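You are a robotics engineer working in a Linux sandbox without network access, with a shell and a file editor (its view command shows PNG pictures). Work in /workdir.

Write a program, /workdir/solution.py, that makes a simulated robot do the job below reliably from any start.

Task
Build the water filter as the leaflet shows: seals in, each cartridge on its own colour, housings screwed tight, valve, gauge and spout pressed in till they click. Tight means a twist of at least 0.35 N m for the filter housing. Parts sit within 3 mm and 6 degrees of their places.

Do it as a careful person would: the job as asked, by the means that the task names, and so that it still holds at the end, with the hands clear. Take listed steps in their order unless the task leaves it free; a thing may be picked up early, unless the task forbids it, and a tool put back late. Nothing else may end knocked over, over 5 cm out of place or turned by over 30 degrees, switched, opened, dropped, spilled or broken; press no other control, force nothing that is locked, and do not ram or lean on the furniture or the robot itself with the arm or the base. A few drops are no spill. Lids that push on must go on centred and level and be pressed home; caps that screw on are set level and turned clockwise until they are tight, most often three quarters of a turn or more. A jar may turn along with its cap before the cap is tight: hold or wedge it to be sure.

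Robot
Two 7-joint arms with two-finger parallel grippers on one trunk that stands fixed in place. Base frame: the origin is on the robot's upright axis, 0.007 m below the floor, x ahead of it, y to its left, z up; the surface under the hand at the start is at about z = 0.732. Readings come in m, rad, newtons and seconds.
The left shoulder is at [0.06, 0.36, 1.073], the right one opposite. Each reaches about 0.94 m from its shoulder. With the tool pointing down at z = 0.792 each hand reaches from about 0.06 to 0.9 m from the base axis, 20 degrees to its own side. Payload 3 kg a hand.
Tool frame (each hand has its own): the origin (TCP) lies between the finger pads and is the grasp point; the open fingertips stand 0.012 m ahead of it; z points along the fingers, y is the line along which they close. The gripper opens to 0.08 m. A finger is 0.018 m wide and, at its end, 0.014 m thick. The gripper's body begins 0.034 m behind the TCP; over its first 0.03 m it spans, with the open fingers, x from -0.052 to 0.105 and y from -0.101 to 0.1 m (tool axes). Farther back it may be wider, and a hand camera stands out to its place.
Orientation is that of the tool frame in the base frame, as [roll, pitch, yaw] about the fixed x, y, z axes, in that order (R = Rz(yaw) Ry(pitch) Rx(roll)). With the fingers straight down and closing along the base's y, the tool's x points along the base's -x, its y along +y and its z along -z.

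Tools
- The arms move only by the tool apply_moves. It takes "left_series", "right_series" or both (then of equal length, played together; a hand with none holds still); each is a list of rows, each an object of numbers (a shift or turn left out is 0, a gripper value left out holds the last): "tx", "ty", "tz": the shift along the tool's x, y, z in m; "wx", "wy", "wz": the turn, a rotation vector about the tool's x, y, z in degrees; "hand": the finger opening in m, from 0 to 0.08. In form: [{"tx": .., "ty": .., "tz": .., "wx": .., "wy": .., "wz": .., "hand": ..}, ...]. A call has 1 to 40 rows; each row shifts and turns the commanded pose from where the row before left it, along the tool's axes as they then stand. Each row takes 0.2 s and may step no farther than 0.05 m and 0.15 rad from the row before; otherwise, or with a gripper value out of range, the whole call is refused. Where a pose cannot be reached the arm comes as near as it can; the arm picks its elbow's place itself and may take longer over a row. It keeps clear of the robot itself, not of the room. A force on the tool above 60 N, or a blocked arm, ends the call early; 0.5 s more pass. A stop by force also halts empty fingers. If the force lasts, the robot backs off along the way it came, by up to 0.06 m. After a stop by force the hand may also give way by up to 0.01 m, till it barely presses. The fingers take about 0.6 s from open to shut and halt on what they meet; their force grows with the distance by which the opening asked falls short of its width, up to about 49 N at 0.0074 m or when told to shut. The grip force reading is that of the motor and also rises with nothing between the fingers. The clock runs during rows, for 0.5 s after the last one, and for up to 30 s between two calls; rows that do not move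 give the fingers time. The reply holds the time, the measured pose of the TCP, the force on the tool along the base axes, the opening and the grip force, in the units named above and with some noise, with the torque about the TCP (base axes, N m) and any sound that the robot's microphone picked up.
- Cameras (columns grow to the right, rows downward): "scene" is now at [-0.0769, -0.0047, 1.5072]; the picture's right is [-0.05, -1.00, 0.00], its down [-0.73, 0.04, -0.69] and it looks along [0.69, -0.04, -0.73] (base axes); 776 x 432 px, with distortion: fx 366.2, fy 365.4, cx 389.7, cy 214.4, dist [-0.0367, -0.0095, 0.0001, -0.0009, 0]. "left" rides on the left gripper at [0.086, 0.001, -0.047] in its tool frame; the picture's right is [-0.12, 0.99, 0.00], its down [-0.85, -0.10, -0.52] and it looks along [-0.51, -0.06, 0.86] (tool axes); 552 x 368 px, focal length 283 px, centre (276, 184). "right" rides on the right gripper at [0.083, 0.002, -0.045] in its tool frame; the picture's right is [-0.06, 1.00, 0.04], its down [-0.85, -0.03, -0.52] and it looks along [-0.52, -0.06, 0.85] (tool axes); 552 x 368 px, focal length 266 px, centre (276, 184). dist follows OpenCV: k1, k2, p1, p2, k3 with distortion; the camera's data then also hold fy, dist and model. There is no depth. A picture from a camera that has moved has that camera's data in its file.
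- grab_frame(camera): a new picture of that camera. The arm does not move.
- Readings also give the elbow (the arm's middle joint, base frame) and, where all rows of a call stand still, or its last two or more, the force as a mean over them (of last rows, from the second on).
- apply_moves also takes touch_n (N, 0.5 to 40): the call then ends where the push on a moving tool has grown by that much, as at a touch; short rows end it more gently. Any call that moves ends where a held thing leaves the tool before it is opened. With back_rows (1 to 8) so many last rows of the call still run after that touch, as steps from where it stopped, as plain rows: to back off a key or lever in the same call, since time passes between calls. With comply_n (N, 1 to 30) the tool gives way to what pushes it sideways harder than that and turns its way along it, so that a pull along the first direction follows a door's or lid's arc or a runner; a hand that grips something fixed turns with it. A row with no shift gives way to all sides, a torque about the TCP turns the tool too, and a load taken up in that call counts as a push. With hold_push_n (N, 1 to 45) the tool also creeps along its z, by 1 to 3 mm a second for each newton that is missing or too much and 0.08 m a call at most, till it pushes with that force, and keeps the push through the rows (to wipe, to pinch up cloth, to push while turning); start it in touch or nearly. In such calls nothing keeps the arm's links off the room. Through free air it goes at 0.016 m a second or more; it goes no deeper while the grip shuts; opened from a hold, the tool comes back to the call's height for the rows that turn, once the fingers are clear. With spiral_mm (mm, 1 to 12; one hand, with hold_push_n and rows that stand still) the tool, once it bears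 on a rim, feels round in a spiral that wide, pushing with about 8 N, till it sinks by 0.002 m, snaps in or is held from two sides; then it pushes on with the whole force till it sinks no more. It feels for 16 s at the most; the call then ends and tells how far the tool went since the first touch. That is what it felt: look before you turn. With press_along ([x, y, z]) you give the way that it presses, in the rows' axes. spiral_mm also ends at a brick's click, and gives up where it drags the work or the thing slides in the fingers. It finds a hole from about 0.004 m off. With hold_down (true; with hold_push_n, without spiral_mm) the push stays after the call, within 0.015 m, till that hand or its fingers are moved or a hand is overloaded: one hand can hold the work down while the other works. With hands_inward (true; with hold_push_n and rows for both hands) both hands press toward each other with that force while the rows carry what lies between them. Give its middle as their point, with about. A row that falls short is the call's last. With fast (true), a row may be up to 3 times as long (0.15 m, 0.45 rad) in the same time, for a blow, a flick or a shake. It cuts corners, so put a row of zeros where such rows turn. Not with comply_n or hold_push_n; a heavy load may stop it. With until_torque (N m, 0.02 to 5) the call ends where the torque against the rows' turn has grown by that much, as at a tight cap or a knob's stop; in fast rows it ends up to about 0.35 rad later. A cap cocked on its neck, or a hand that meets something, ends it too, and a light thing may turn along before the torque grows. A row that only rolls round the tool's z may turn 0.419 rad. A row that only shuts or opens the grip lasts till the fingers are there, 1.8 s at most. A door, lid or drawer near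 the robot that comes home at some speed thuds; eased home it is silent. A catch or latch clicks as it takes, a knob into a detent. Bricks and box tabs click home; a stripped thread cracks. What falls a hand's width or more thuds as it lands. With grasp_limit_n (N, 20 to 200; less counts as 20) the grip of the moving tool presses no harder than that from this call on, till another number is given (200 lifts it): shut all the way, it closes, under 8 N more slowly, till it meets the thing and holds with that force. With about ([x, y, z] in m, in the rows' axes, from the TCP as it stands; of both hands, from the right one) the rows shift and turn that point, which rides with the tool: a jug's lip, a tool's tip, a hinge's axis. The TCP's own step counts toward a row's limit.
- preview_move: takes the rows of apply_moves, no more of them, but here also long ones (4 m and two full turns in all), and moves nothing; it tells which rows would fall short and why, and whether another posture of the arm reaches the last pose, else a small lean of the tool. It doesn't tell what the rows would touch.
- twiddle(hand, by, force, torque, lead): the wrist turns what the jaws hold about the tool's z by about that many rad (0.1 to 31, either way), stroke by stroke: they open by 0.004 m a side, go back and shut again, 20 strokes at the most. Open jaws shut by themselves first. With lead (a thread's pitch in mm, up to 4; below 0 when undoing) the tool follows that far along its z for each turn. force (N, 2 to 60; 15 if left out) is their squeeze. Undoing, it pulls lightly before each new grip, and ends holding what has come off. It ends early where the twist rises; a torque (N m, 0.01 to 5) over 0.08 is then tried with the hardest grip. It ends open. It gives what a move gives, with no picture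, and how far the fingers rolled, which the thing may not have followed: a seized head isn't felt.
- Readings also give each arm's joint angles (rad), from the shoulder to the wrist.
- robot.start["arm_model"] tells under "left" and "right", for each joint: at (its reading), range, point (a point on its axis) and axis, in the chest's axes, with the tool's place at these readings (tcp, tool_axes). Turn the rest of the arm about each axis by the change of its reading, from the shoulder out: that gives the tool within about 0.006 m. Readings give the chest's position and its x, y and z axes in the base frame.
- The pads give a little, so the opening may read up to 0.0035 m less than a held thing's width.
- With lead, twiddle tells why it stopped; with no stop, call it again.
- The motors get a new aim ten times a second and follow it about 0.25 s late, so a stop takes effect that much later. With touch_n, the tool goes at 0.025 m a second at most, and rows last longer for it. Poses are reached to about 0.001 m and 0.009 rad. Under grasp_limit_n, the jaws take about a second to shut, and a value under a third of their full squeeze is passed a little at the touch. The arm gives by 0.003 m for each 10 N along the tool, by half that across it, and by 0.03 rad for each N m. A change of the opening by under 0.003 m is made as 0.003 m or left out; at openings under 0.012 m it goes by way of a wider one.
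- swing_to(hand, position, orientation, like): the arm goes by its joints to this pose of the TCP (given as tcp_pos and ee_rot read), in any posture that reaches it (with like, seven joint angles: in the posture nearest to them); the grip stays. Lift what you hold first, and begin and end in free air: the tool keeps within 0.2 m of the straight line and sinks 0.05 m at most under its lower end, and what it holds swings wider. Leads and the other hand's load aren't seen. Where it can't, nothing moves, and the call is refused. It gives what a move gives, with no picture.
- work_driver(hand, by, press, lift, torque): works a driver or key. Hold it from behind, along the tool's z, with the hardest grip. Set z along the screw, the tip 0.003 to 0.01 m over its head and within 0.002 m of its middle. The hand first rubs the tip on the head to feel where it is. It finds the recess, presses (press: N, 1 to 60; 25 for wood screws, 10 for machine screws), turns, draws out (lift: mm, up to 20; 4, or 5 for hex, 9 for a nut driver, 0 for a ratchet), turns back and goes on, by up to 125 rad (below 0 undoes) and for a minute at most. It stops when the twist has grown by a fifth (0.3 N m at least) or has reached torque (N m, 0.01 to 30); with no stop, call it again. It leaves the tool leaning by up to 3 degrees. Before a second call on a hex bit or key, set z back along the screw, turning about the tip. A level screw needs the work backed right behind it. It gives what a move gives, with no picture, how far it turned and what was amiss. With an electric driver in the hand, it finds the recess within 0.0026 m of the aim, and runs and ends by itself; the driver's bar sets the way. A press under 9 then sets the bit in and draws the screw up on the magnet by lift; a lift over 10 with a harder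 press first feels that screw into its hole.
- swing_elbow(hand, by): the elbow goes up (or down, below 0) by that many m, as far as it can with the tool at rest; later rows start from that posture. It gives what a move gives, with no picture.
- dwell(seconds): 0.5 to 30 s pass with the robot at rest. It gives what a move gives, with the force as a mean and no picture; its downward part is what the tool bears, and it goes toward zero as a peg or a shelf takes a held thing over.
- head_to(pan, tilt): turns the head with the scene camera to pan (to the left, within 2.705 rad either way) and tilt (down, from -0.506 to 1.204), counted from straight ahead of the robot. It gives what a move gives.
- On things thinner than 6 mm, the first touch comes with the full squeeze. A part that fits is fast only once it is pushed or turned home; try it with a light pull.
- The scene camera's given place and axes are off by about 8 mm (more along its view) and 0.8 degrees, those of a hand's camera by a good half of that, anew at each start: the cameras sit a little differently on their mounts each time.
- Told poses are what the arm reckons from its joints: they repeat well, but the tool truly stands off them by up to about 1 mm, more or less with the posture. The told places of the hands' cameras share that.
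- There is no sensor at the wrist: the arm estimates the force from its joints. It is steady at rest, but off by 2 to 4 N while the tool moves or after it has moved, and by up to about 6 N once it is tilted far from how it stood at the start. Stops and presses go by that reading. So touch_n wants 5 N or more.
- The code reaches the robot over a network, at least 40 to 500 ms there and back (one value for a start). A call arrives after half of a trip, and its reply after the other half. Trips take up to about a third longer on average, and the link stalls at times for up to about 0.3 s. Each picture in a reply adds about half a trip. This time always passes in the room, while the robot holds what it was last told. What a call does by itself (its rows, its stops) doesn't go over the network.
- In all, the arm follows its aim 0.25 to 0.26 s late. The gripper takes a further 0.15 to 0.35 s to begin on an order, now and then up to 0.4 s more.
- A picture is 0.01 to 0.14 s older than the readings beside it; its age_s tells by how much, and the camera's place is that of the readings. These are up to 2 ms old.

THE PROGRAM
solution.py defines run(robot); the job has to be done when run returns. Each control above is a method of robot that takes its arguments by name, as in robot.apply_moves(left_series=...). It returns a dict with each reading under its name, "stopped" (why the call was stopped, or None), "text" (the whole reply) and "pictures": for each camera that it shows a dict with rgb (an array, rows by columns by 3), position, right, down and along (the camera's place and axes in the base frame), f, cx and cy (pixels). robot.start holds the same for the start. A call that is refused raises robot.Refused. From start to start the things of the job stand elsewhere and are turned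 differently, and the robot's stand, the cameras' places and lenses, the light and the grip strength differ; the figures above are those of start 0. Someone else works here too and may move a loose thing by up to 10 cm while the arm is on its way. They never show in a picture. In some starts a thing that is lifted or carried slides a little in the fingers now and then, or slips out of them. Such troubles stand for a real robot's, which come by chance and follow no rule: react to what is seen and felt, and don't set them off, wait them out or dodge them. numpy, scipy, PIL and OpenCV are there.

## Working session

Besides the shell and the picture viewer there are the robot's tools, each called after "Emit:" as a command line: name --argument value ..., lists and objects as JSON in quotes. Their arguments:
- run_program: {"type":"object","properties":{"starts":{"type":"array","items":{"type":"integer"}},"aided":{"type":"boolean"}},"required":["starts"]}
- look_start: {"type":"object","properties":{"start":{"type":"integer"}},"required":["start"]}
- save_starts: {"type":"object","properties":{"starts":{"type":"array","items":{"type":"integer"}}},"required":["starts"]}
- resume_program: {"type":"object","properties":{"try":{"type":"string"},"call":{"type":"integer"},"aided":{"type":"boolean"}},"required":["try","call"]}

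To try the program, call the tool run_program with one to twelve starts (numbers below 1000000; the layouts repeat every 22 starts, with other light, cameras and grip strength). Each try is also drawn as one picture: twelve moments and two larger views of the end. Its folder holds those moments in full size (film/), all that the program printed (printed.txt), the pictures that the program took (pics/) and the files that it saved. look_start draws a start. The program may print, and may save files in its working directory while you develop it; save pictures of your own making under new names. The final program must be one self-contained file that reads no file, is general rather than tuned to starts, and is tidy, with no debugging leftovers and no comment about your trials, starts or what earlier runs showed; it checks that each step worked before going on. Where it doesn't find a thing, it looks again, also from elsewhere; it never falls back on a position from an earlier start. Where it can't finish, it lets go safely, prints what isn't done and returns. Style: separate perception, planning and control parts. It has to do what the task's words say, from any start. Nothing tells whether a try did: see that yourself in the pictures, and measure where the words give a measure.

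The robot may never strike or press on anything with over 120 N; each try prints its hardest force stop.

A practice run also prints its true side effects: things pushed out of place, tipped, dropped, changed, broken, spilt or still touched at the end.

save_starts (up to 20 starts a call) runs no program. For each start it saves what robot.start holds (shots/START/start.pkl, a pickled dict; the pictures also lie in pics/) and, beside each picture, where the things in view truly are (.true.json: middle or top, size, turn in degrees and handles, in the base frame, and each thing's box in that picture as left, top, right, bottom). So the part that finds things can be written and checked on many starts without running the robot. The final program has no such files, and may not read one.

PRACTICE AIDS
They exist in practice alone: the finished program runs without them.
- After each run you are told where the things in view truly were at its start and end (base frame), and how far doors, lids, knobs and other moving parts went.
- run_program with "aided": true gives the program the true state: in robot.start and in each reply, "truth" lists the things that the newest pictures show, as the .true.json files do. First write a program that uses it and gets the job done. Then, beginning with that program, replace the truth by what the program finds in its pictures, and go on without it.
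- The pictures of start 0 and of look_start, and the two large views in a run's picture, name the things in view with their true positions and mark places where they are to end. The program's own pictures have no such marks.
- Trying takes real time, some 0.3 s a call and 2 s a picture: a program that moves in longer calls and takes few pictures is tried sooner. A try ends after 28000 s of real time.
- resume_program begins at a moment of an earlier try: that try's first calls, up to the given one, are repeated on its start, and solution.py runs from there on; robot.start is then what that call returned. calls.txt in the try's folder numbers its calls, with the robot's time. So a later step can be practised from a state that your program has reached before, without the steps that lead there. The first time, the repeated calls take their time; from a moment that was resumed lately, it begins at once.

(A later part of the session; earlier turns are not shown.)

```bash
cd /workdir && cat src/t_rig.py src/u_scout.py src/v_skills.py; cat dev/x_rec.py dev/hooks.py dev/replay.py dev/build.py
```

```text
# ======================================================================================
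# Control
# ======================================================================================

ROW_SHIFT, ROW_TURN, ROW_ROLL, CALL_ROWS = 0.045, 0.14, 0.41, 40
GIVE = 0.15 * MM


def plain(values):
    return [float(value) for value in values]


def row(shift=(0, 0, 0), turn=(0, 0, 0)):
    return dict(zip(("tx", "ty", "tz", "wx", "wy", "wz"), plain([*shift, *np.degrees(turn)])))


def rows_between(start, end, step=ROW_SHIFT):
    distance, angle = gap(start, end)
    poses = blend(start, end, np.linspace(0, 1, int(max(distance / step, angle / ROW_TURN)) + 2))
    return [row(place(move), rotvec(move[:3, :3])) for move in inverse(poses[:-1]) @ poses[1:]]


class Rig:
    """The robot's controls in terms of poses; keeps the limbs up to date with every reply."""

    def __init__(self, robot):
        self.robot = robot
        self.limbs = {hand: Limb(Arm(robot.start, hand), None, None, 0.0) for hand in HANDS}
        self.note(robot.start)
        self.aims = {hand: limb.tool for hand, limb in self.limbs.items()}

    def note(self, reply):
        self.reply = reply
        for hand, limb in self.limbs.items():
            limb.joints, limb.opening = np.array(reply[f"{hand}_joint angles"]), reply[f"{hand}_width"]
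            limb.put(pose(reply[f"{hand}_tcp_pos"], Rotation.from_euler("xyz", reply[f"{hand}_ee_rot"]).as_matrix()))

    def force(self, hand):
        return np.array(self.reply[f"{hand}_contact_force"])

    def torque(self, hand):
        return np.array(self.reply[f"{hand}_ft_torque"])

    def heard(self, *words):
        sounds = [line for line in self.reply["text"].lower().splitlines() if "heard" in line]
        return any(word in line for word in words for line in sounds)

    def call(self, name, **arguments):
        try:
            self.note(getattr(self.robot, name)(**arguments))
        except self.robot.Refused as refusal:
            raise Failure(f"{name} was refused: {refusal}") from None
        return self.reply["stopped"]

    def swing(self, hand, joints, tool=None):
        """Goes to a posture by the joints, in pieces short enough for the tool to keep to the planned way."""
        limb = self.limbs[hand]
        way = place(limb.arm.tool(limb.joints + np.linspace(0, 1, 9)[:, None] * (joints - limb.joints)))
        chord = unit(way[-1] - way[0])
        if norm(np.cross(way - way[0], chord)).max() > 0.12 or way[:, 2].min() < min(way[0, 2], way[-1, 2]) - 0.03:
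            self.swing(hand, (limb.joints + joints) / 2)
            return self.swing(hand, joints, tool)
        tool = limb.arm.tool(joints) if tool is None else tool
        stopped = self.call("swing_to", hand=hand, position=plain(place(tool)), like=plain(joints),
                            orientation=plain(Rotation.from_matrix(tool[:3, :3]).as_euler("xyz")))
        self.aims[hand] = limb.tool if stopped else tool
        if stopped:
            raise Failure(f"the {hand} arm was stopped on its way: {stopped}")

    def play(self, hand, rows, **options):
        """Runs rows and tells why they were stopped, if they were."""
        for first in range(0, len(rows), CALL_ROWS):
            if self.call("apply_moves", **{f"{hand}_series": rows[first:first + CALL_ROWS]}, **options):
                break
        return self.reply["stopped"]

    def line(self, hand, *goals, step=ROW_SHIFT, **options):
        """Moves the tool straight from pose to pose and tells why it was stopped, if it was."""
        rows = [piece for start, end in zip((self.aims[hand], *goals), goals) for piece in rows_between(start, end, step)]
        stopped = self.play(hand, rows, **options)
        self.aims[hand] = self.limbs[hand].tool if stopped else goals[-1]
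        return stopped

    def settle(self, hand, goal, point):
        """Makes up for the little by which the arm misses a pose, at the point that matters."""
        for _ in range(3):
            miss = point - apply(self.limbs[hand].tool @ inverse(goal), point)
            if norm(miss) < 0.6 * MM or self.line(hand, shifted(self.aims[hand], miss)):
                break

    def press(self, hand, goal, force):
        """Aims as far below a pose as the arm gives under the force."""
        give = GIVE * force * (EZ + goal[:3, 2] * goal[2, 2])
        return self.line(hand, shifted(goal, -give), step=3 * MM, touch_n=float(min(force + 15, 40)))

    def roll(self, hand, angle, step=ROW_ROLL, **options):
        """Rolls the tool about its own axis; tells how far it got and why it was stopped, if it was."""
        limb, count = self.limbs[hand], int(abs(angle) / step) + 1
        tool, wrist = limb.tool, limb.joints[6]
        stopped = self.play(hand, [row(turn=angle / count * EZ)] * count, **options)
        about_right = np.sign(angle) * abs(limb.joints[6] - wrist)
        rolled = about_right + wrap(angle_about(tool[:3, 2], tool[:3, 0], limb.tool[:3, 0]) - about_right)
        self.aims[hand] = limb.tool if stopped else self.aims[hand] @ turned(EZ, angle)
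        return rolled, stopped

    def grip(self, hand, opening, **options):
        self.play(hand, [{"hand": float(np.clip(opening, 0, MAX_OPENING))}], **options)
        return self.limbs[hand].opening

    def picture(self, camera):
        return self.robot.grab_frame(camera=camera)["pictures"][camera]


class Mover:
    """Takes the arms through free space."""

    def __init__(self, rig, planner):
        self.rig, self.planner = rig, planner

    def follow(self, hand, joints, tool=None):
        route = self.planner.route(hand, joints)
        for index, posture in enumerate(route or (), 1):
            self.rig.swing(hand, posture, tool if index == len(route) else None)
        return route is not None

    def park(self, hand):
        limb, rest = self.rig.limbs[hand], self.planner.rest_posture(hand)
        return limb.arm.travel(limb.joints, rest) < 0.05 or self.follow(hand, rest)

    def go(self, hand, joints, tool, then=()):
        """Goes to a posture. The other arm makes way, also for the postures that come then."""
        limbs = self.rig.limbs
        crowded = ball_gap(limbs[hand].balls(np.vstack([joints, *then])), limbs[other(hand)].balls()).min() < 0.012
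        if crowded or not self.follow(hand, joints, tool):
            if not (self.park(other(hand)) and self.follow(hand, joints, tool)):
                raise Failure(f"the {hand} arm finds no way")


NOMINAL_TABLE = 0.73
WHOLE_TABLE, WORK_AREA = ((0.22, -0.95), (1.2, 0.95)), ((0.25, -0.72), (1.05, 0.65))
STOCK = {BLOCK: 1, SEAL: 3, REST: 1, HOUSING: 3, **dict.fromkeys(CARTRIDGES.values(), 1), VALVE: 1, GAUGE: 1, SPOUT: 1}


class Scout:
    """Takes pictures with the hands' cameras and keeps the world in step with them."""

    def __init__(self, rig, planner, mover):
        self.rig, self.planner, self.mover, self.world = rig, planner, mover, planner.world
        self.cameras = {hand: Camera(inverse(limb.tool) @ camera_pose(rig.robot.start["pictures"][hand]))
                        for hand, limb in rig.limbs.items()}

    def view(self, hand):
        limb, camera, picture = self.rig.limbs[hand], self.cameras[hand], self.rig.picture(hand)
        limb.put(camera_pose(picture) @ inverse(camera.mount))
        bare = replace(self.rig.limbs[other(hand)], load=None)
        return View(picture, camera, np.vstack([carried(limb.tool, finger_balls(limb.opening)), bare.balls()]))

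    def post(self, hand, points, **wishes):
        """Brings a hand's camera to where it sees the points; tells whether that could be done."""
        stop = self.planner.viewpoint(hand, points, self.cameras[hand].mount, **wishes)
        return stop is not None and self.mover.follow(hand, stop.joints[0], stop.tools[0])

    def eye(self, hand):
        return self.rig.limbs[hand].tool @ self.cameras[hand].mount

    def survey(self):
        """Views from above that cover the table."""
        views = []
        for hand, side in zip(HANDS, (1, -1)):
            self.mover.park(other(hand))
            for x, y in ((0.55, 0.62), (0.45, 0.36), (0.8, 0.36), (0.8, 0.1), (0.45, 0.1)):
                if self.post(hand, [(x, side * y - 0.04, self.world.table)], distance=0.43, elevation=85 * DEG):
                    views.append(self.view(hand))
        return views

    def circle_base(self):
        """Close views of the base from several sides, with the cameras turned several ways."""
        views, base = [], self.world.base
        for hand in HANDS[::-1]:
            self.mover.park(other(hand))
            sides, rights = [], []
            for elevation in (35, 45, 75):
                if self.post(hand, apply(base.pose, list(SOCKETS.values())) + COLLAR_TOP * EZ, distance=0.23,
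                             elevation=elevation * DEG, unlike=sides, unrolled=rights):
                    views.append(self.view(hand))
                    sides.append(place(self.eye(hand)) - base.middle)
                    rights.append(self.eye(hand)[:3, 0])
        return views

    def calibrate(self, views, *reaches):
        """Finds how the cameras truly sit on the hands, by the base; gives the views anew."""
        base, told = self.world.base, [Unknown(camera, 3, 0.3) for camera in self.cameras.values()]
        for reach in reaches:
            fit([on_table(base, 15, 8, 12, 0.1), *told], views, self.world.things, reach * MM)
        self.world.table = base.pose[2, 3]
        return [View(view.picture, view.camera, view.balls) for view in views]

    def take_stock(self):
        """Finds everything on the table."""
        world = self.world
        world.things = [Thing(UNSEEN, pose(world.table * EZ))]
        for hand, tool in self.rig.aims.items():
            if tool[2, 3] < world.table + 0.35:
                self.rig.line(hand, raised(tool, world.table + 0.36 - tool[2, 3]))
        views = self.survey()
        for camera in self.cameras.values():
            camera.grey = table_colour([view for view in views if view.camera is camera], world.table)
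        world.things = []
        trust, base = Search(views, world, *WHOLE_TABLE).find(BASE, 3, height=12)
        if trust < DOUBTFUL:
            raise Failure("the base is not to be seen")
        world.things = [base]
        views = self.calibrate(views, 15, 5)
        self.find_missing(views)
        close = self.circle_base()
        views = self.calibrate(close + views, 6, 3)
        for thing in world.things[1:]:
            fit([on_table(thing, height=3)], views, world.things)
        world.mark_extent()

    def find_missing(self, views):
        world = self.world
        self.find_leaflets(views, 1)
        for kind, count in STOCK.items():
            for _ in range(count - len(world.all_of(kind))):
                search = Search(views, world, *WORK_AREA)
                trust, thing = search.find(kind)
                if kind is SPOUT and world.all_of(BLOCK):
                    holes = world.all_of(BLOCK)[0].pose @ turned(EZ, circle(2)) @ SPOUT_IN_BLOCK
                    trust, thing = search.best([(1, Thing(SPOUT, frame)) for frame in holes], tilt=3)
                if trust > DOUBTFUL:
                    world.things.append(thing)
        self.find_leaflets(views, 2)
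        world.clutter = Search(views, world, *WHOLE_TABLE).clutter()

    def find_leaflets(self, views, count):
        while len(self.world.all_of(LEAFLET)) < count:
            trust, leaflet = Search(views, self.world, *WHOLE_TABLE).find(LEAFLET)
            if trust < 0.28:
                break
            self.world.things.append(leaflet)

    def refresh(self, thing, views, height=1.0):
        """Brings the pose of a thing that lies on the table or sits on the base up to date."""
        world = self.world
        if thing in world.mounted:
            self.refresh(world.base, views)
            fit([on_table(thing, 1, 15, height, 2)], views, world.things, 4 * MM)
            world.mount(thing)
        else:
            fit([on_table(thing)], views, world.things, 8 * MM)
            world.follow_base()
        if credit(thing, views, world.things) < 0.05:
            raise Failure(f"the {thing.kind.name} is not where it was")

    def measure_load(self, hand, watched, reach):
        """Measures how a hand holds its load, and where the base stands against it."""
        limb, world = self.rig.limbs[hand], self.world
        views = [self.view(other(hand))] * watched + [self.view(hand)]
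        unknowns = [Unknown(limb.load, (5, 1, 5), (3, 8, 3), limb.tool), on_table(world.base, 5, 3, 1.5, 0.3)]
        if watched:
            views[0].camera = replace(views[0].camera)
            unknowns.append(Unknown(views[0].camera, 0.8, 0.1))
        fit(unknowns, views, world.things, reach)
        world.follow_base()
        limb.grasp = replace(limb.grasp, frame=inverse(limb.load.pose) @ limb.tool)
        return views


FEEL = 8.0
PRESS_GRASP = Grasp(pose(16 * MM * EZ) @ DOWN, 15 * MM, 23 * MM)


class Builder:
    """Handles the parts."""

    def __init__(self, robot):
        self.rig, self.world = Rig(robot), World(NOMINAL_TABLE)
        self.planner = Planner(self.world, self.rig.limbs)
        self.tactician, self.mover = Tactician(self.planner), Mover(self.rig, self.planner)
        self.scout = Scout(self.rig, self.planner, self.mover)
        self.parts = {}

    def come_to(self, thing, hold, opening):
        """Brings the open hand before a thing and looks at it; gives the hold's poses for where it truly is."""
        self.rig.grip(hold.hand, opening)
        self.mover.go(hold.hand, hold.joints[0], hold.tools[0], hold.joints)
        expected = thing.pose
        self.scout.refresh(thing, [self.scout.view(hold.hand)])
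        return thing.pose @ inverse(expected) @ hold.tools

    def close_on(self, thing, hold, tool):
        rig, hand = self.rig, hold.hand
        if rig.line(hand, backed(tool, 0.04), tool, touch_n=FEEL) and gap(rig.limbs[hand].tool, tool)[0] > 3 * MM:
            raise Failure(f"the fingers met something on their way to the {thing.kind.name}")
        width = rig.grip(hand, 0)
        if not -4 * MM < width - hold.grasp.width < 3 * MM:
            raise Failure(f"the {thing.kind.name} is not properly between the fingers")

    def let_go(self, hand, grasp):
        limb = self.rig.limbs[hand]
        limb.load = None
        self.rig.grip(hand, grasp.release)
        self.rig.line(hand, backed(limb.tool, APPROACH))

    def take(self, thing, hold):
        tools = self.come_to(thing, hold, hold.grasp.opening)
        self.close_on(thing, hold, tools[1])
        limb = self.rig.limbs[hold.hand]
        limb.load, limb.grasp = thing, hold.grasp
        if self.rig.line(hold.hand, tools[2], step=0.02):
            raise Failure(f"the {thing.kind.name} did not come along")

    def set_down(self, hold):
        self.mover.go(hold.hand, hold.joints[2], hold.tools[2], hold.joints)
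        self.rig.line(hold.hand, raised(hold.tools[1], -1 * MM), touch_n=FEEL)
        self.let_go(hold.hand, hold.grasp)

    def fetch(self, seat):
        """Gets a part into a hand that can set it into the seat, and gives that hand."""
        for _ in range(4):
            loose = [thing for thing in self.world.all_of(seat.kind) if thing not in self.world.mounted]
            if seat.kind is HOUSING:
                loose.sort(key=lambda thing: -self.tactician.taking(thing).costs.min())
            for thing in loose:
                hold, detour = self.tactician.pick(thing, seat)
                if hold:
                    break
            else:
                raise Failure(f"no {seat.kind.name} can be taken")
            self.take(thing, hold)
            if not detour:
                return hold.hand
            self.set_down(detour)
        raise Failure(f"the {seat.kind.name} cannot be got into a useful hold")

    def set_in(self, hand, seat):
        rig, limb, base = self.rig, self.rig.limbs[hand], self.world.base
        part = limb.load
        hold = self.tactician.seating(part, seat, [limb.grasp]).best(only(hand))
        spin = inverse(seat.frame(base, seat.loose)) @ hold.frame

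        def goal(height):
            return seat.frame(base, height) @ spin @ limb.grasp.frame

        self.mover.go(hand, hold.joints[2], hold.tools[2], hold.joints)
        points = place(seat.frame(base, seat.mouth)) + mm(2, 14)[:, None] * EZ
        watched = self.scout.post(other(hand), points, elevation=28 * DEG, work=hold.joints, unlike=[place(hold.tools[1] @ self.scout.cameras[hand].mount) - points[0], hold.tools[1][:3, 0]])
        self.scout.measure_load(hand, watched, 8 * MM)
        hover = seat.mouth + 4 * MM
        if rig.line(hand, goal(seat.clear - 0.01), goal(hover), step=0.02):
            raise Failure("met something")
        for _ in range(3):
            self.scout.measure_load(hand, watched, 3 * MM)
            miss = gap(part.pose, seat.frame(base, hover) @ spin)
            if miss[0] > 0.6 * MM or miss[1] > DEG:
                rig.line(hand, goal(hover) @ inverse(limb.tool) @ rig.aims[hand])
                rig.settle(hand, goal(hover), place(seat.frame(base, hover)))
            if miss[0] < 2.5 * MM and miss[1] < 2 * DEG:
                break
        rig.line(hand, raised(rig.aims[hand], seat.loose - hover - 1 * MM), step=3 * MM, touch_n=FEEL)
        if part.pose[2, 3] - base.pose[2, 3] > seat.loose + 2.5 * MM:
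            raise Failure(f"the {seat.name} did not go in")
        self.parts[seat] = part
        self.world.mount(part)

    def press_seal(self, seal, seat):
        seal.pose = seat.frame(self.world.base, seat.mouth + 3 * MM)
        hold, _ = self.tactician.stroke(seal, np.pi / 2, [PRESS_GRASP])
        tools = self.come_to(self.world.base, hold, PRESS_GRASP.opening)
        for way in (tools[1:2], tools[1:-1]):
            self.rig.line(hold.hand, *way)
            self.rig.press(hold.hand, raised(way[-1], seat.home - seat.mouth - 3 * MM), 18)
        self.rig.line(hold.hand, tools[-1])
        seal.pose = seat.frame(self.world.base, seat.home)
        self.world.mount(seal)
        return hold.hand

    def screw(self, housing, seat):
        rig = self.rig
        hold, stroke = self.tactician.stroke(housing, -4.3, [grasp for grasp in HOUSING.grasps if grasp.tilt < DEG])
        hand = hold.hand
        tool = self.come_to(housing, hold, hold.grasp.release)[1]
        self.close_on(housing, hold, tool)
        total = 0.0
        while total < 20:
            start = rig.aims[hand]
            rig.line(hand, raised(start, -3 * MM))
            fast = np.clip(10 - total, 0, -stroke)
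            rolled, stopped = rig.roll(hand, fast, until_torque=0.5) if fast > 0 else (0, None)
            if not stopped and fast < -stroke:
                more, stopped = rig.roll(hand, -stroke - fast, 0.08, until_torque=0.5)
                rolled += more
            total += rolled
            print("rolled", rolled, total)
            if stopped:
                break
            rig.grip(hand, hold.grasp.release)
            rig.roll(hand, stroke)
            rig.line(hand, raised(start, -rolled * THREAD_PITCH / (2 * np.pi)))
            rig.grip(hand, 0)
        self.let_go(hand, hold.grasp)
        housing.pose = seat.frame(self.world.base, seat.home)
        self.world.mount(housing)
        return hand

    def click(self, hand, part, seat):
        limb = self.rig.limbs[hand]
        goal = raised(limb.tool, seat.home - seat.loose)
        for force in (15, 25, 35, 45):
            self.rig.press(hand, goal, force)
            if self.rig.heard("snap", "click"):
                break
        else:
            raise Failure(f"the {seat.name} did not click")
        self.rig.line(hand, goal)

    def twist_left(self, part, seat):
        return angle_about(EZ, part.pose[:3, 0], self.world.base.pose[:3, 0])

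    def fill(self, seat):
        hand = self.fetch(seat)
        self.set_in(hand, seat)
        part, grasp = self.parts[seat], self.rig.limbs[hand].grasp
        if seat.kind in FITTINGS:
            if seat.kind is GAUGE:
                part.pose = seat.frame(self.world.base, seat.loose)
            while abs(self.twist_left(part, seat)) > 3 * DEG:
                self.let_go(hand, grasp)
                self.scout.refresh(part, [self.scout.view(hand)])
                hold, angle = self.tactician.stroke(part, self.twist_left(part, seat), part.kind.grasps)
                hand, grasp = hold.hand, hold.grasp
                tools = self.come_to(part, hold, grasp.release)
                self.close_on(part, hold, tools[1])
                self.rig.line(hand, *tools[2:-1])
                part.pose = part.pose @ turned(EZ, angle)
                self.world.mount(part)
            self.click(hand, part, seat)
            part.pose = seat.frame(self.world.base, seat.home)
            self.world.mount(part)
        self.let_go(hand, grasp)
        if seat.kind is SEAL:
            hand = self.press_seal(part, seat)
        if seat.kind is HOUSING:
            hand = self.screw(part, seat)
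        self.scout.refresh(part, [self.scout.view(hand)], height=5)

    def build(self):
        self.scout.take_stock()
        for seat in SEATS:
            self.fill(seat)
        for hand in HANDS:
            self.mover.park(hand)


def run(robot):
    Builder(robot).build()
# ---- development only: records every call and prints what perception found
import pickle,time,traceback,os
np.set_printoptions(precision=2,suppress=True,linewidth=200)
LOG=[]
def log(*a):
    s=' '.join(str(x) for x in a); LOG.append(s); _logf.write(s+'\n'); _logf.flush()
def brief(name,kw,r):
    if name=='grab_frame': return 'pic '+kw['camera']
    h=kw.get('hand') or ('left' if 'left_series' in kw else 'right'); rows=kw.get(h+'_series',[])
    what='swing' if name=='swing_to' else 'grip %.0f'%(rows[0]['hand']*1e3) if len(rows)==1 and list(rows[0])==['hand'] else 'rows%d'%len(rows) if rows else name
    opt={k:v for k,v in kw.items() if k in('touch_n','until_torque','hold_push_n','spiral_mm')}
    extra=[l for l in r['text'].split('\n') if not l.startswith(('t:','left_','right_','chest','head pan'))]
    return f"{h[0]} {what} {opt or ''} t{r['t']:.0f} p{np.array(r[h+'_tcp_pos'])*1e3} F{np.array(r[h+'_contact_force'])} T{np.array(r[h+'_ft_torque'])} w{r[h+'_width']*1e3:.1f} q{np.array(r[h+'_joint angles'])} {extra or ''}"
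class Rec:
    def __init__(s,robot): s.r=robot; s.start=robot.start; s.Refused=robot.Refused; s.n=0; s.truth=[]; s.f=None if 'Replay' in globals() else open('rec.pkl','wb'); s.save(('start',{},robot.start))
    def save(s,x):
        if s.f:
            n,k,r=x
            if isinstance(r,dict) and r.get('pictures'): r=dict(r,pictures={c:dict(p,rgb=cv2.imencode('.png',p['rgb'],[cv2.IMWRITE_PNG_COMPRESSION,1])[1]) for c,p in r['pictures'].items()})
            pickle.dump((n,k,r),s.f); s.f.flush()
    def __getattr__(s,name):
        def f(**kw):
            s.n+=1
            try: r=getattr(s.r,name)(**kw)
            except s.Refused as e: s.save((name,kw,str(e))); log(s.n,'REFUSED',name,e); raise
            s.save((name,kw,r)); log(s.n,brief(name,kw,r))
            if name=='grab_frame': s.truth=r.get('truth',[])
            return r
        return f
def rel(f): return '%s r%s'%(place(f)*1e3,rotvec(f[:3,:3])/DEG)
def tr(thing):
    c=apply(thing.pose,thing.kind.corners.mean(0)); ts=[t for t in REC.truth if thing.kind.name.split()[-1] in t['name'] and 'centre' in t]
    if not ts: return ''
    t=min(ts,key=lambda t:norm(t['centre']-c)); return 'TRUE-est %s yaw %s tilt %s'%((t['centre']-c)*1e3,t.get('yaw'),t.get('tilt'))
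def hook(cls,name,after=None,before=None):
    f=getattr(cls,name)
    def g(s,*a,**k):
        b=before(s,*a,**k) if before else None
        r=None
        try: r=f(s,*a,**k); return r
        finally:
            if after:
                try: after(s,b,r,*a,**k)
                except Exception: log('hook',traceback.format_exc())
    setattr(cls,name,g)
exec(open('/workdir/dev/hooks.py').read())
_run=run
def run(robot):
    global REC,_logf,print
    _logf=open('log.txt' if 'Replay' not in globals() else '/tmp/replay.txt','w'); REC=Rec(robot); t0=time.time(); c0=time.process_time()
    import builtins
    def print(*a): builtins.print(REC.n,*a); log('PRINT',*a)
    try: _run(REC)
    except Exception: print(traceback.format_exc()[-900:])
    print('real %.0f cpu %.0f'%(time.time()-t0,time.process_time()-c0))
hook(Scout,'refresh',lambda s,b,r,t,views,**k: log('   refresh',t.kind.name,'moved',(t.middle-apply(b,t.kind.middle))*1e3,'%.1fdeg'%(gap(b,t.pose)[1]/DEG),'sup %.2f like %.2f'%(support(t,views,s.world.things),likeness(t,views,s.world.things)),rel(s.world.mounted[t]) if t in s.world.mounted else '',tr(t)),lambda s,t,*a,**k:t.pose)
def _ml(s,b,views,hand,*a,**k):
    l=s.rig.limbs[hand]; w=s.world
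    if views: log('   load slid',rel(inverse(l.grasp.frame)@b),'in base',rel(inverse(w.base.pose)@l.load.pose),'sup',np.array([[support(t,[v],w.things) for v in views] for t in (l.load,w.base)]).ravel(),'d',np.array([norm(place(v.pose)-place(l.load.pose)) for v in views]),tr(l.load))
hook(Scout,'measure_load',_ml,lambda s,hand,*a,**k:s.rig.limbs[hand].grasp.frame)
hook(Scout,'calibrate',lambda s,b,r,*a: log('   cams',[rel(c.pose) for c in s.cameras.values()],'table %.4f'%s.world.table,tr(s.world.base)))
hook(Search,'best',lambda s,b,r,*a,**k: r and r[1] and log('   found',r[1].kind.name,'%.2f'%r[0],r[1].middle*1e3))
hook(Builder,'fill',None,lambda s,seat: log('=====',seat.name))
hook(Tactician,'pick',lambda s,b,r,*a: log('   pick',[h and '%s tilt %.0f w%.0f cost %.1f'%(h.hand,h.grasp.tilt/DEG,h.grasp.width*1e3,h.cost) for h in r]))
"""replay.py RUN : runs the current src against a recording; log in /tmp/replay.txt"""
import glob,sys,pickle,cv2,numpy as np
for f in sorted(glob.glob('/workdir/src/[a-z]_*.py'))+['/workdir/dev/x_rec.py']: exec(compile(open(f).read(),f,'exec'),globals())
def records(run):
    out=[]
    with open(glob.glob(f'/workdir/runs/{run}*/rec.pkl')[0],'rb') as f:
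        while True:
            try: out.append(pickle.load(f))
            except EOFError: return out
def decode(r):
    return dict(r,pictures={c:dict(p,rgb=cv2.imdecode(p['rgb'],1)) for c,p in r['pictures'].items()}) if isinstance(r,dict) and r.get('pictures') else r
class End(BaseException): pass
class Replay:
    replay=True
    class Refused(Exception): pass
    def __init__(s,run,upto=None): s.R=records(run)[:upto]; s.start=decode(s.R[0][2]); s.i=0
    def __getattr__(s,name):
        def f(**kw):
            s.i+=1
            if s.i>=len(s.R): raise End(f'end of record at {s.i}: {name}')
            if s.R[s.i][0]!=name: raise End(f'diverged at {s.i}: {name} vs {s.R[s.i][0]}')
            if isinstance(s.R[s.i][2],str): raise s.Refused(s.R[s.i][2])
            return decode(s.R[s.i][2])
        return f
if __name__=='__main__':
    try: run(Replay(sys.argv[1]))
    except End as e: print(e)
"""build.py [extra files]: concatenates src into solution.py, with dev extras at the end"""
import glob,sys
s=''.join(open(f).read() for f in sorted(glob.glob('/workdir/src/[a-z]_*.py')))
for f in sys.argv[1:]: s+='\n\n'+open(f).read()
open('/workdir/solution.py','w').write(s); compile(s,'solution.py','exec'); print(len(s.splitlines()),'lines')
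```

```bash
cd /workdir && ls runs/020*/ runs/020*/pics | head -60; cut -c1-260 /tmp/replay.txt | sed 's/\["joints allow[^]]*\]"[^]]*\]"\]//' | tail -50
```

```text
runs/020_start18/:
calls.txt
film
film.png
pics
printed.txt
solution.py

runs/020_start18/pics:
000_left.json
000_left.png
000_right.json
000_right.png
000_scene.json
000_scene.png
006_left.json
006_left.png
008_left.json
008_left.png
012_left.json
012_left.png
015_left.json
015_left.png
019_left.json
019_left.png
023_right.json
023_right.png
025_right.json
025_right.png
029_right.json
029_right.png
031_right.json
031_right.png
035_right.json
035_right.png
038_right.json
038_right.png
040_right.json
040_right.png
043_right.json
043_right.png
048_left.json
048_left.png
051_left.json
051_left.png
054_left.json
054_left.png
058_left.json
058_left.png
066_right.json
066_right.png
067_left.json
067_left.png
069_right.json
069_right.png
070_left.json
070_left.png
075_right.json
075_right.png
076_left.json
   cams ['[ 2.02 -1.31 -0.82] r[ 0.26 -0.15  0.07]', '[ 1.09  2.94 -7.24] r[-0.17 -0.29  0.42]'] table 0.7166 TRUE-est [ 0.45 -0.03 -1.82] yaw -17.0 tilt 0
===== seal at the black spigot
   pick ['left tilt 0 w6 cost 0.1', None]
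43 l grip 16  t103 p[490.1 191.  911.4] F[0.8 2.7 0.9] T[-0.19  0.09  0.08] w16.1 q[0.18 0.07 0.17 2.41 0.09 0.81 0.4 ] ["left joints allow a turn about the tool's z of: [4.014, -1.571]"]
44 l swing  t105 p[697.2  36.4 803.1] F[0.7 2.4 3.1] T[-0.27  0.09  0.13] w16.1 q[ 0.38  0.86  0.11  1.48 -0.12  0.81  0.97] 
45 pic left
   refresh seal moved [-0.23 -0.32 -0.5 ] 0.1deg sup 0.63 like 0.91  TRUE-est [-0.01  0.36  0.69] yaw -166.0 tilt 0
46 l rows2 {'touch_n': 8.0} t108 p[697.3  36.2 742.2] F[2.5 1.7 1.7] T[-0.15  0.19 -0.01] w16.1 q[ 0.39  0.99  0.1   1.43 -0.12  0.73  0.97] ["left joints allow a turn about the tool's z of: [5.061, -1.396]"]
47 l grip 0  t110 p[697.2  36.2 742.1] F[2.5 1.6 1.7] T[-0.14  0.18 -0.02] w5.5 q[ 0.39  0.99  0.1   1.43 -0.12  0.73  0.97] ["left joints allow a turn about the tool's z of: [5.061, -1.396]"]
48 l rows4  t111 p[697.   36.5 812.1] F[1.7 1.4 1.1] T[-0.12  0.15  0.04] w5.5 q[ 0.38  0.84  0.11  1.49 -0.11  0.82  0.96] ["left joints allow a turn about the tool's z of: [5.061, -1.571]"]
49 l swing  t114 p[508.3 201.8 829.7] F[2.9 3.6 1.9] T[-0.37  0.2   0.15] w5.5 q[ 0.16  0.27  0.17  2.47 -0.11  0.41 -0.4 ] 
50 r swing  t118 p[542.6  41.8 888.7] F[-1.7 -1.2  3.4] T[ 0.01 -0.35 -0.23] w80.0 q[ 0.11  0.69  0.4   1.76  0.83  1.17 -0.39] 
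51 pic right
52 pic left
   load slid [-1.8  -0.35 -2.  ] r[-1.62 -5.53 -0.45] in base [  1.56  21.52 100.75] r[ -0.04  -5.6  -29.42] sup [0.47 0.52 0.67 0.59] d [0.25 0.11] TRUE-est [-0.53  3.14 -0.72] yaw 123.0 tilt 0
53 l rows4  t120 p[507.8 201.9 773.2] F[1.  3.4 1.9] T[-0.3   0.13  0.1 ] w5.5 q[ 0.2   0.44  0.12  2.38 -0.18  0.43 -0.35] ["left joints allow a turn about the tool's z of: [3.84, -3.316]"]
54 pic right
55 pic left
   load slid [-0.35 -0.09  0.4 ] r[-0.8   2.92 -0.09] in base [-1.09 23.34 44.74] r[  1.88   2.86 -30.19] sup [0.55 0.55 0.64 0.47] d [0.29 0.11] TRUE-est [-0.96  2.83  0.72] yaw 122.0 tilt 6
56 l rows1  t121 p[507.9 201.7 773. ] F[2.4 3.1 3.1] T[-0.26  0.19  0.13] w5.5 q[ 0.18  0.43  0.13  2.41 -0.11  0.36 -0.43] ["left joints allow a turn about the tool's z of: [3.84, -3.316]"]
57 l rows1  t122 p[507.8 200.2 773.3] F[2.3 2.9 2.4] T[-0.22  0.18  0.15] w5.5 q[ 0.18  0.43  0.13  2.41 -0.11  0.36 -0.42] ["left joints allow a turn about the tool's z of: [3.84, -3.316]"]
58 l rows1  t123 p[507.9 201.4 771.7] F[2.2 3.5 2.1] T[-0.18  0.27  0.06] w5.5 q[ 0.18  0.43  0.13  2.41 -0.11  0.36 -0.42] ["left joints allow a turn about the tool's z of: [3.84, -3.316]"]
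59 l rows1  t124 p[507.8 201.3 773.6] F[1.4 2.8 0.8] T[-0.22  0.08  0.01] w5.5 q[ 0.18  0.43  0.13  2.41 -0.11  0.36 -0.42] ["left joints allow a turn about the tool's z of: [3.84, -3.316]"]
60 pic right
61 pic left
   load slid [ 0.88  0.36 -1.12] r[-0.72 -0.26 -0.04] in base [-0.72 23.29 46.43] r[  0.88  -0.45 -30.12] sup [0.56 0.54 0.63 0.47] d [0.28 0.11] TRUE-est [-1.25  1.9   0.24] yaw 122.0 tilt 3
62 l rows1  t125 p[508.6 199.5 771.5] F[2.8 2.6 1.5] T[-0.33  0.23  0.14] w5.5 q[ 0.17  0.44  0.15  2.4  -0.09  0.38 -0.44] ["left joints allow a turn about the tool's z of: [3.84, -3.316]"]
63 l rows1  t126 p[508.6 199.7 771.7] F[2.7 2.7 1.6] T[-0.35  0.22  0.13] w5.5 q[ 0.17  0.44  0.15  2.4  -0.09  0.38 -0.44] ["left joints allow a turn about the tool's z of: [3.84, -3.316]"]
64 l rows2 {'touch_n': 8.0} t127 p[508.6 199.7 771.1] F[2.6 1.5 1.5] T[-0.23  0.19  0.14] w5.5 q[ 0.17  0.44  0.15  2.4  -0.1   0.38 -0.44] ["left joints allow a turn about the tool's z of: [3.84, -3.316]", "stopped in row 2 (left hand): the force on the tool 
PRINT Traceback (most recent call last):
  File "solution.py", line 2100, in run
    try: _run(REC)
         ~~~~^^^^^
  File "solution.py", line 2045, in run
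    Builder(robot).build()
    ~~~~~~~~~~~~~~~~~~~~^^
  File "solution.py", line 2039, in build
    self.fill(seat)
    ~~~~~~~~~^^^^^^
  File "solution.py", line 2087, in g
    try: r=f(s,*a,**k); return r
           ~^^^^^^^^^^
  File "solution.py", line 2011, in fill
    self.set_in(hand, seat)
    ~~~~~~~~~~~^^^^^^^^^^^^
  File "solution.py", line 1951, in set_in
    raise Failure(f"the {seat.name} did not go in")
<run_path>.Failure: the seal at the black spigot did not go in

PRINT real 125 cpu 27
```

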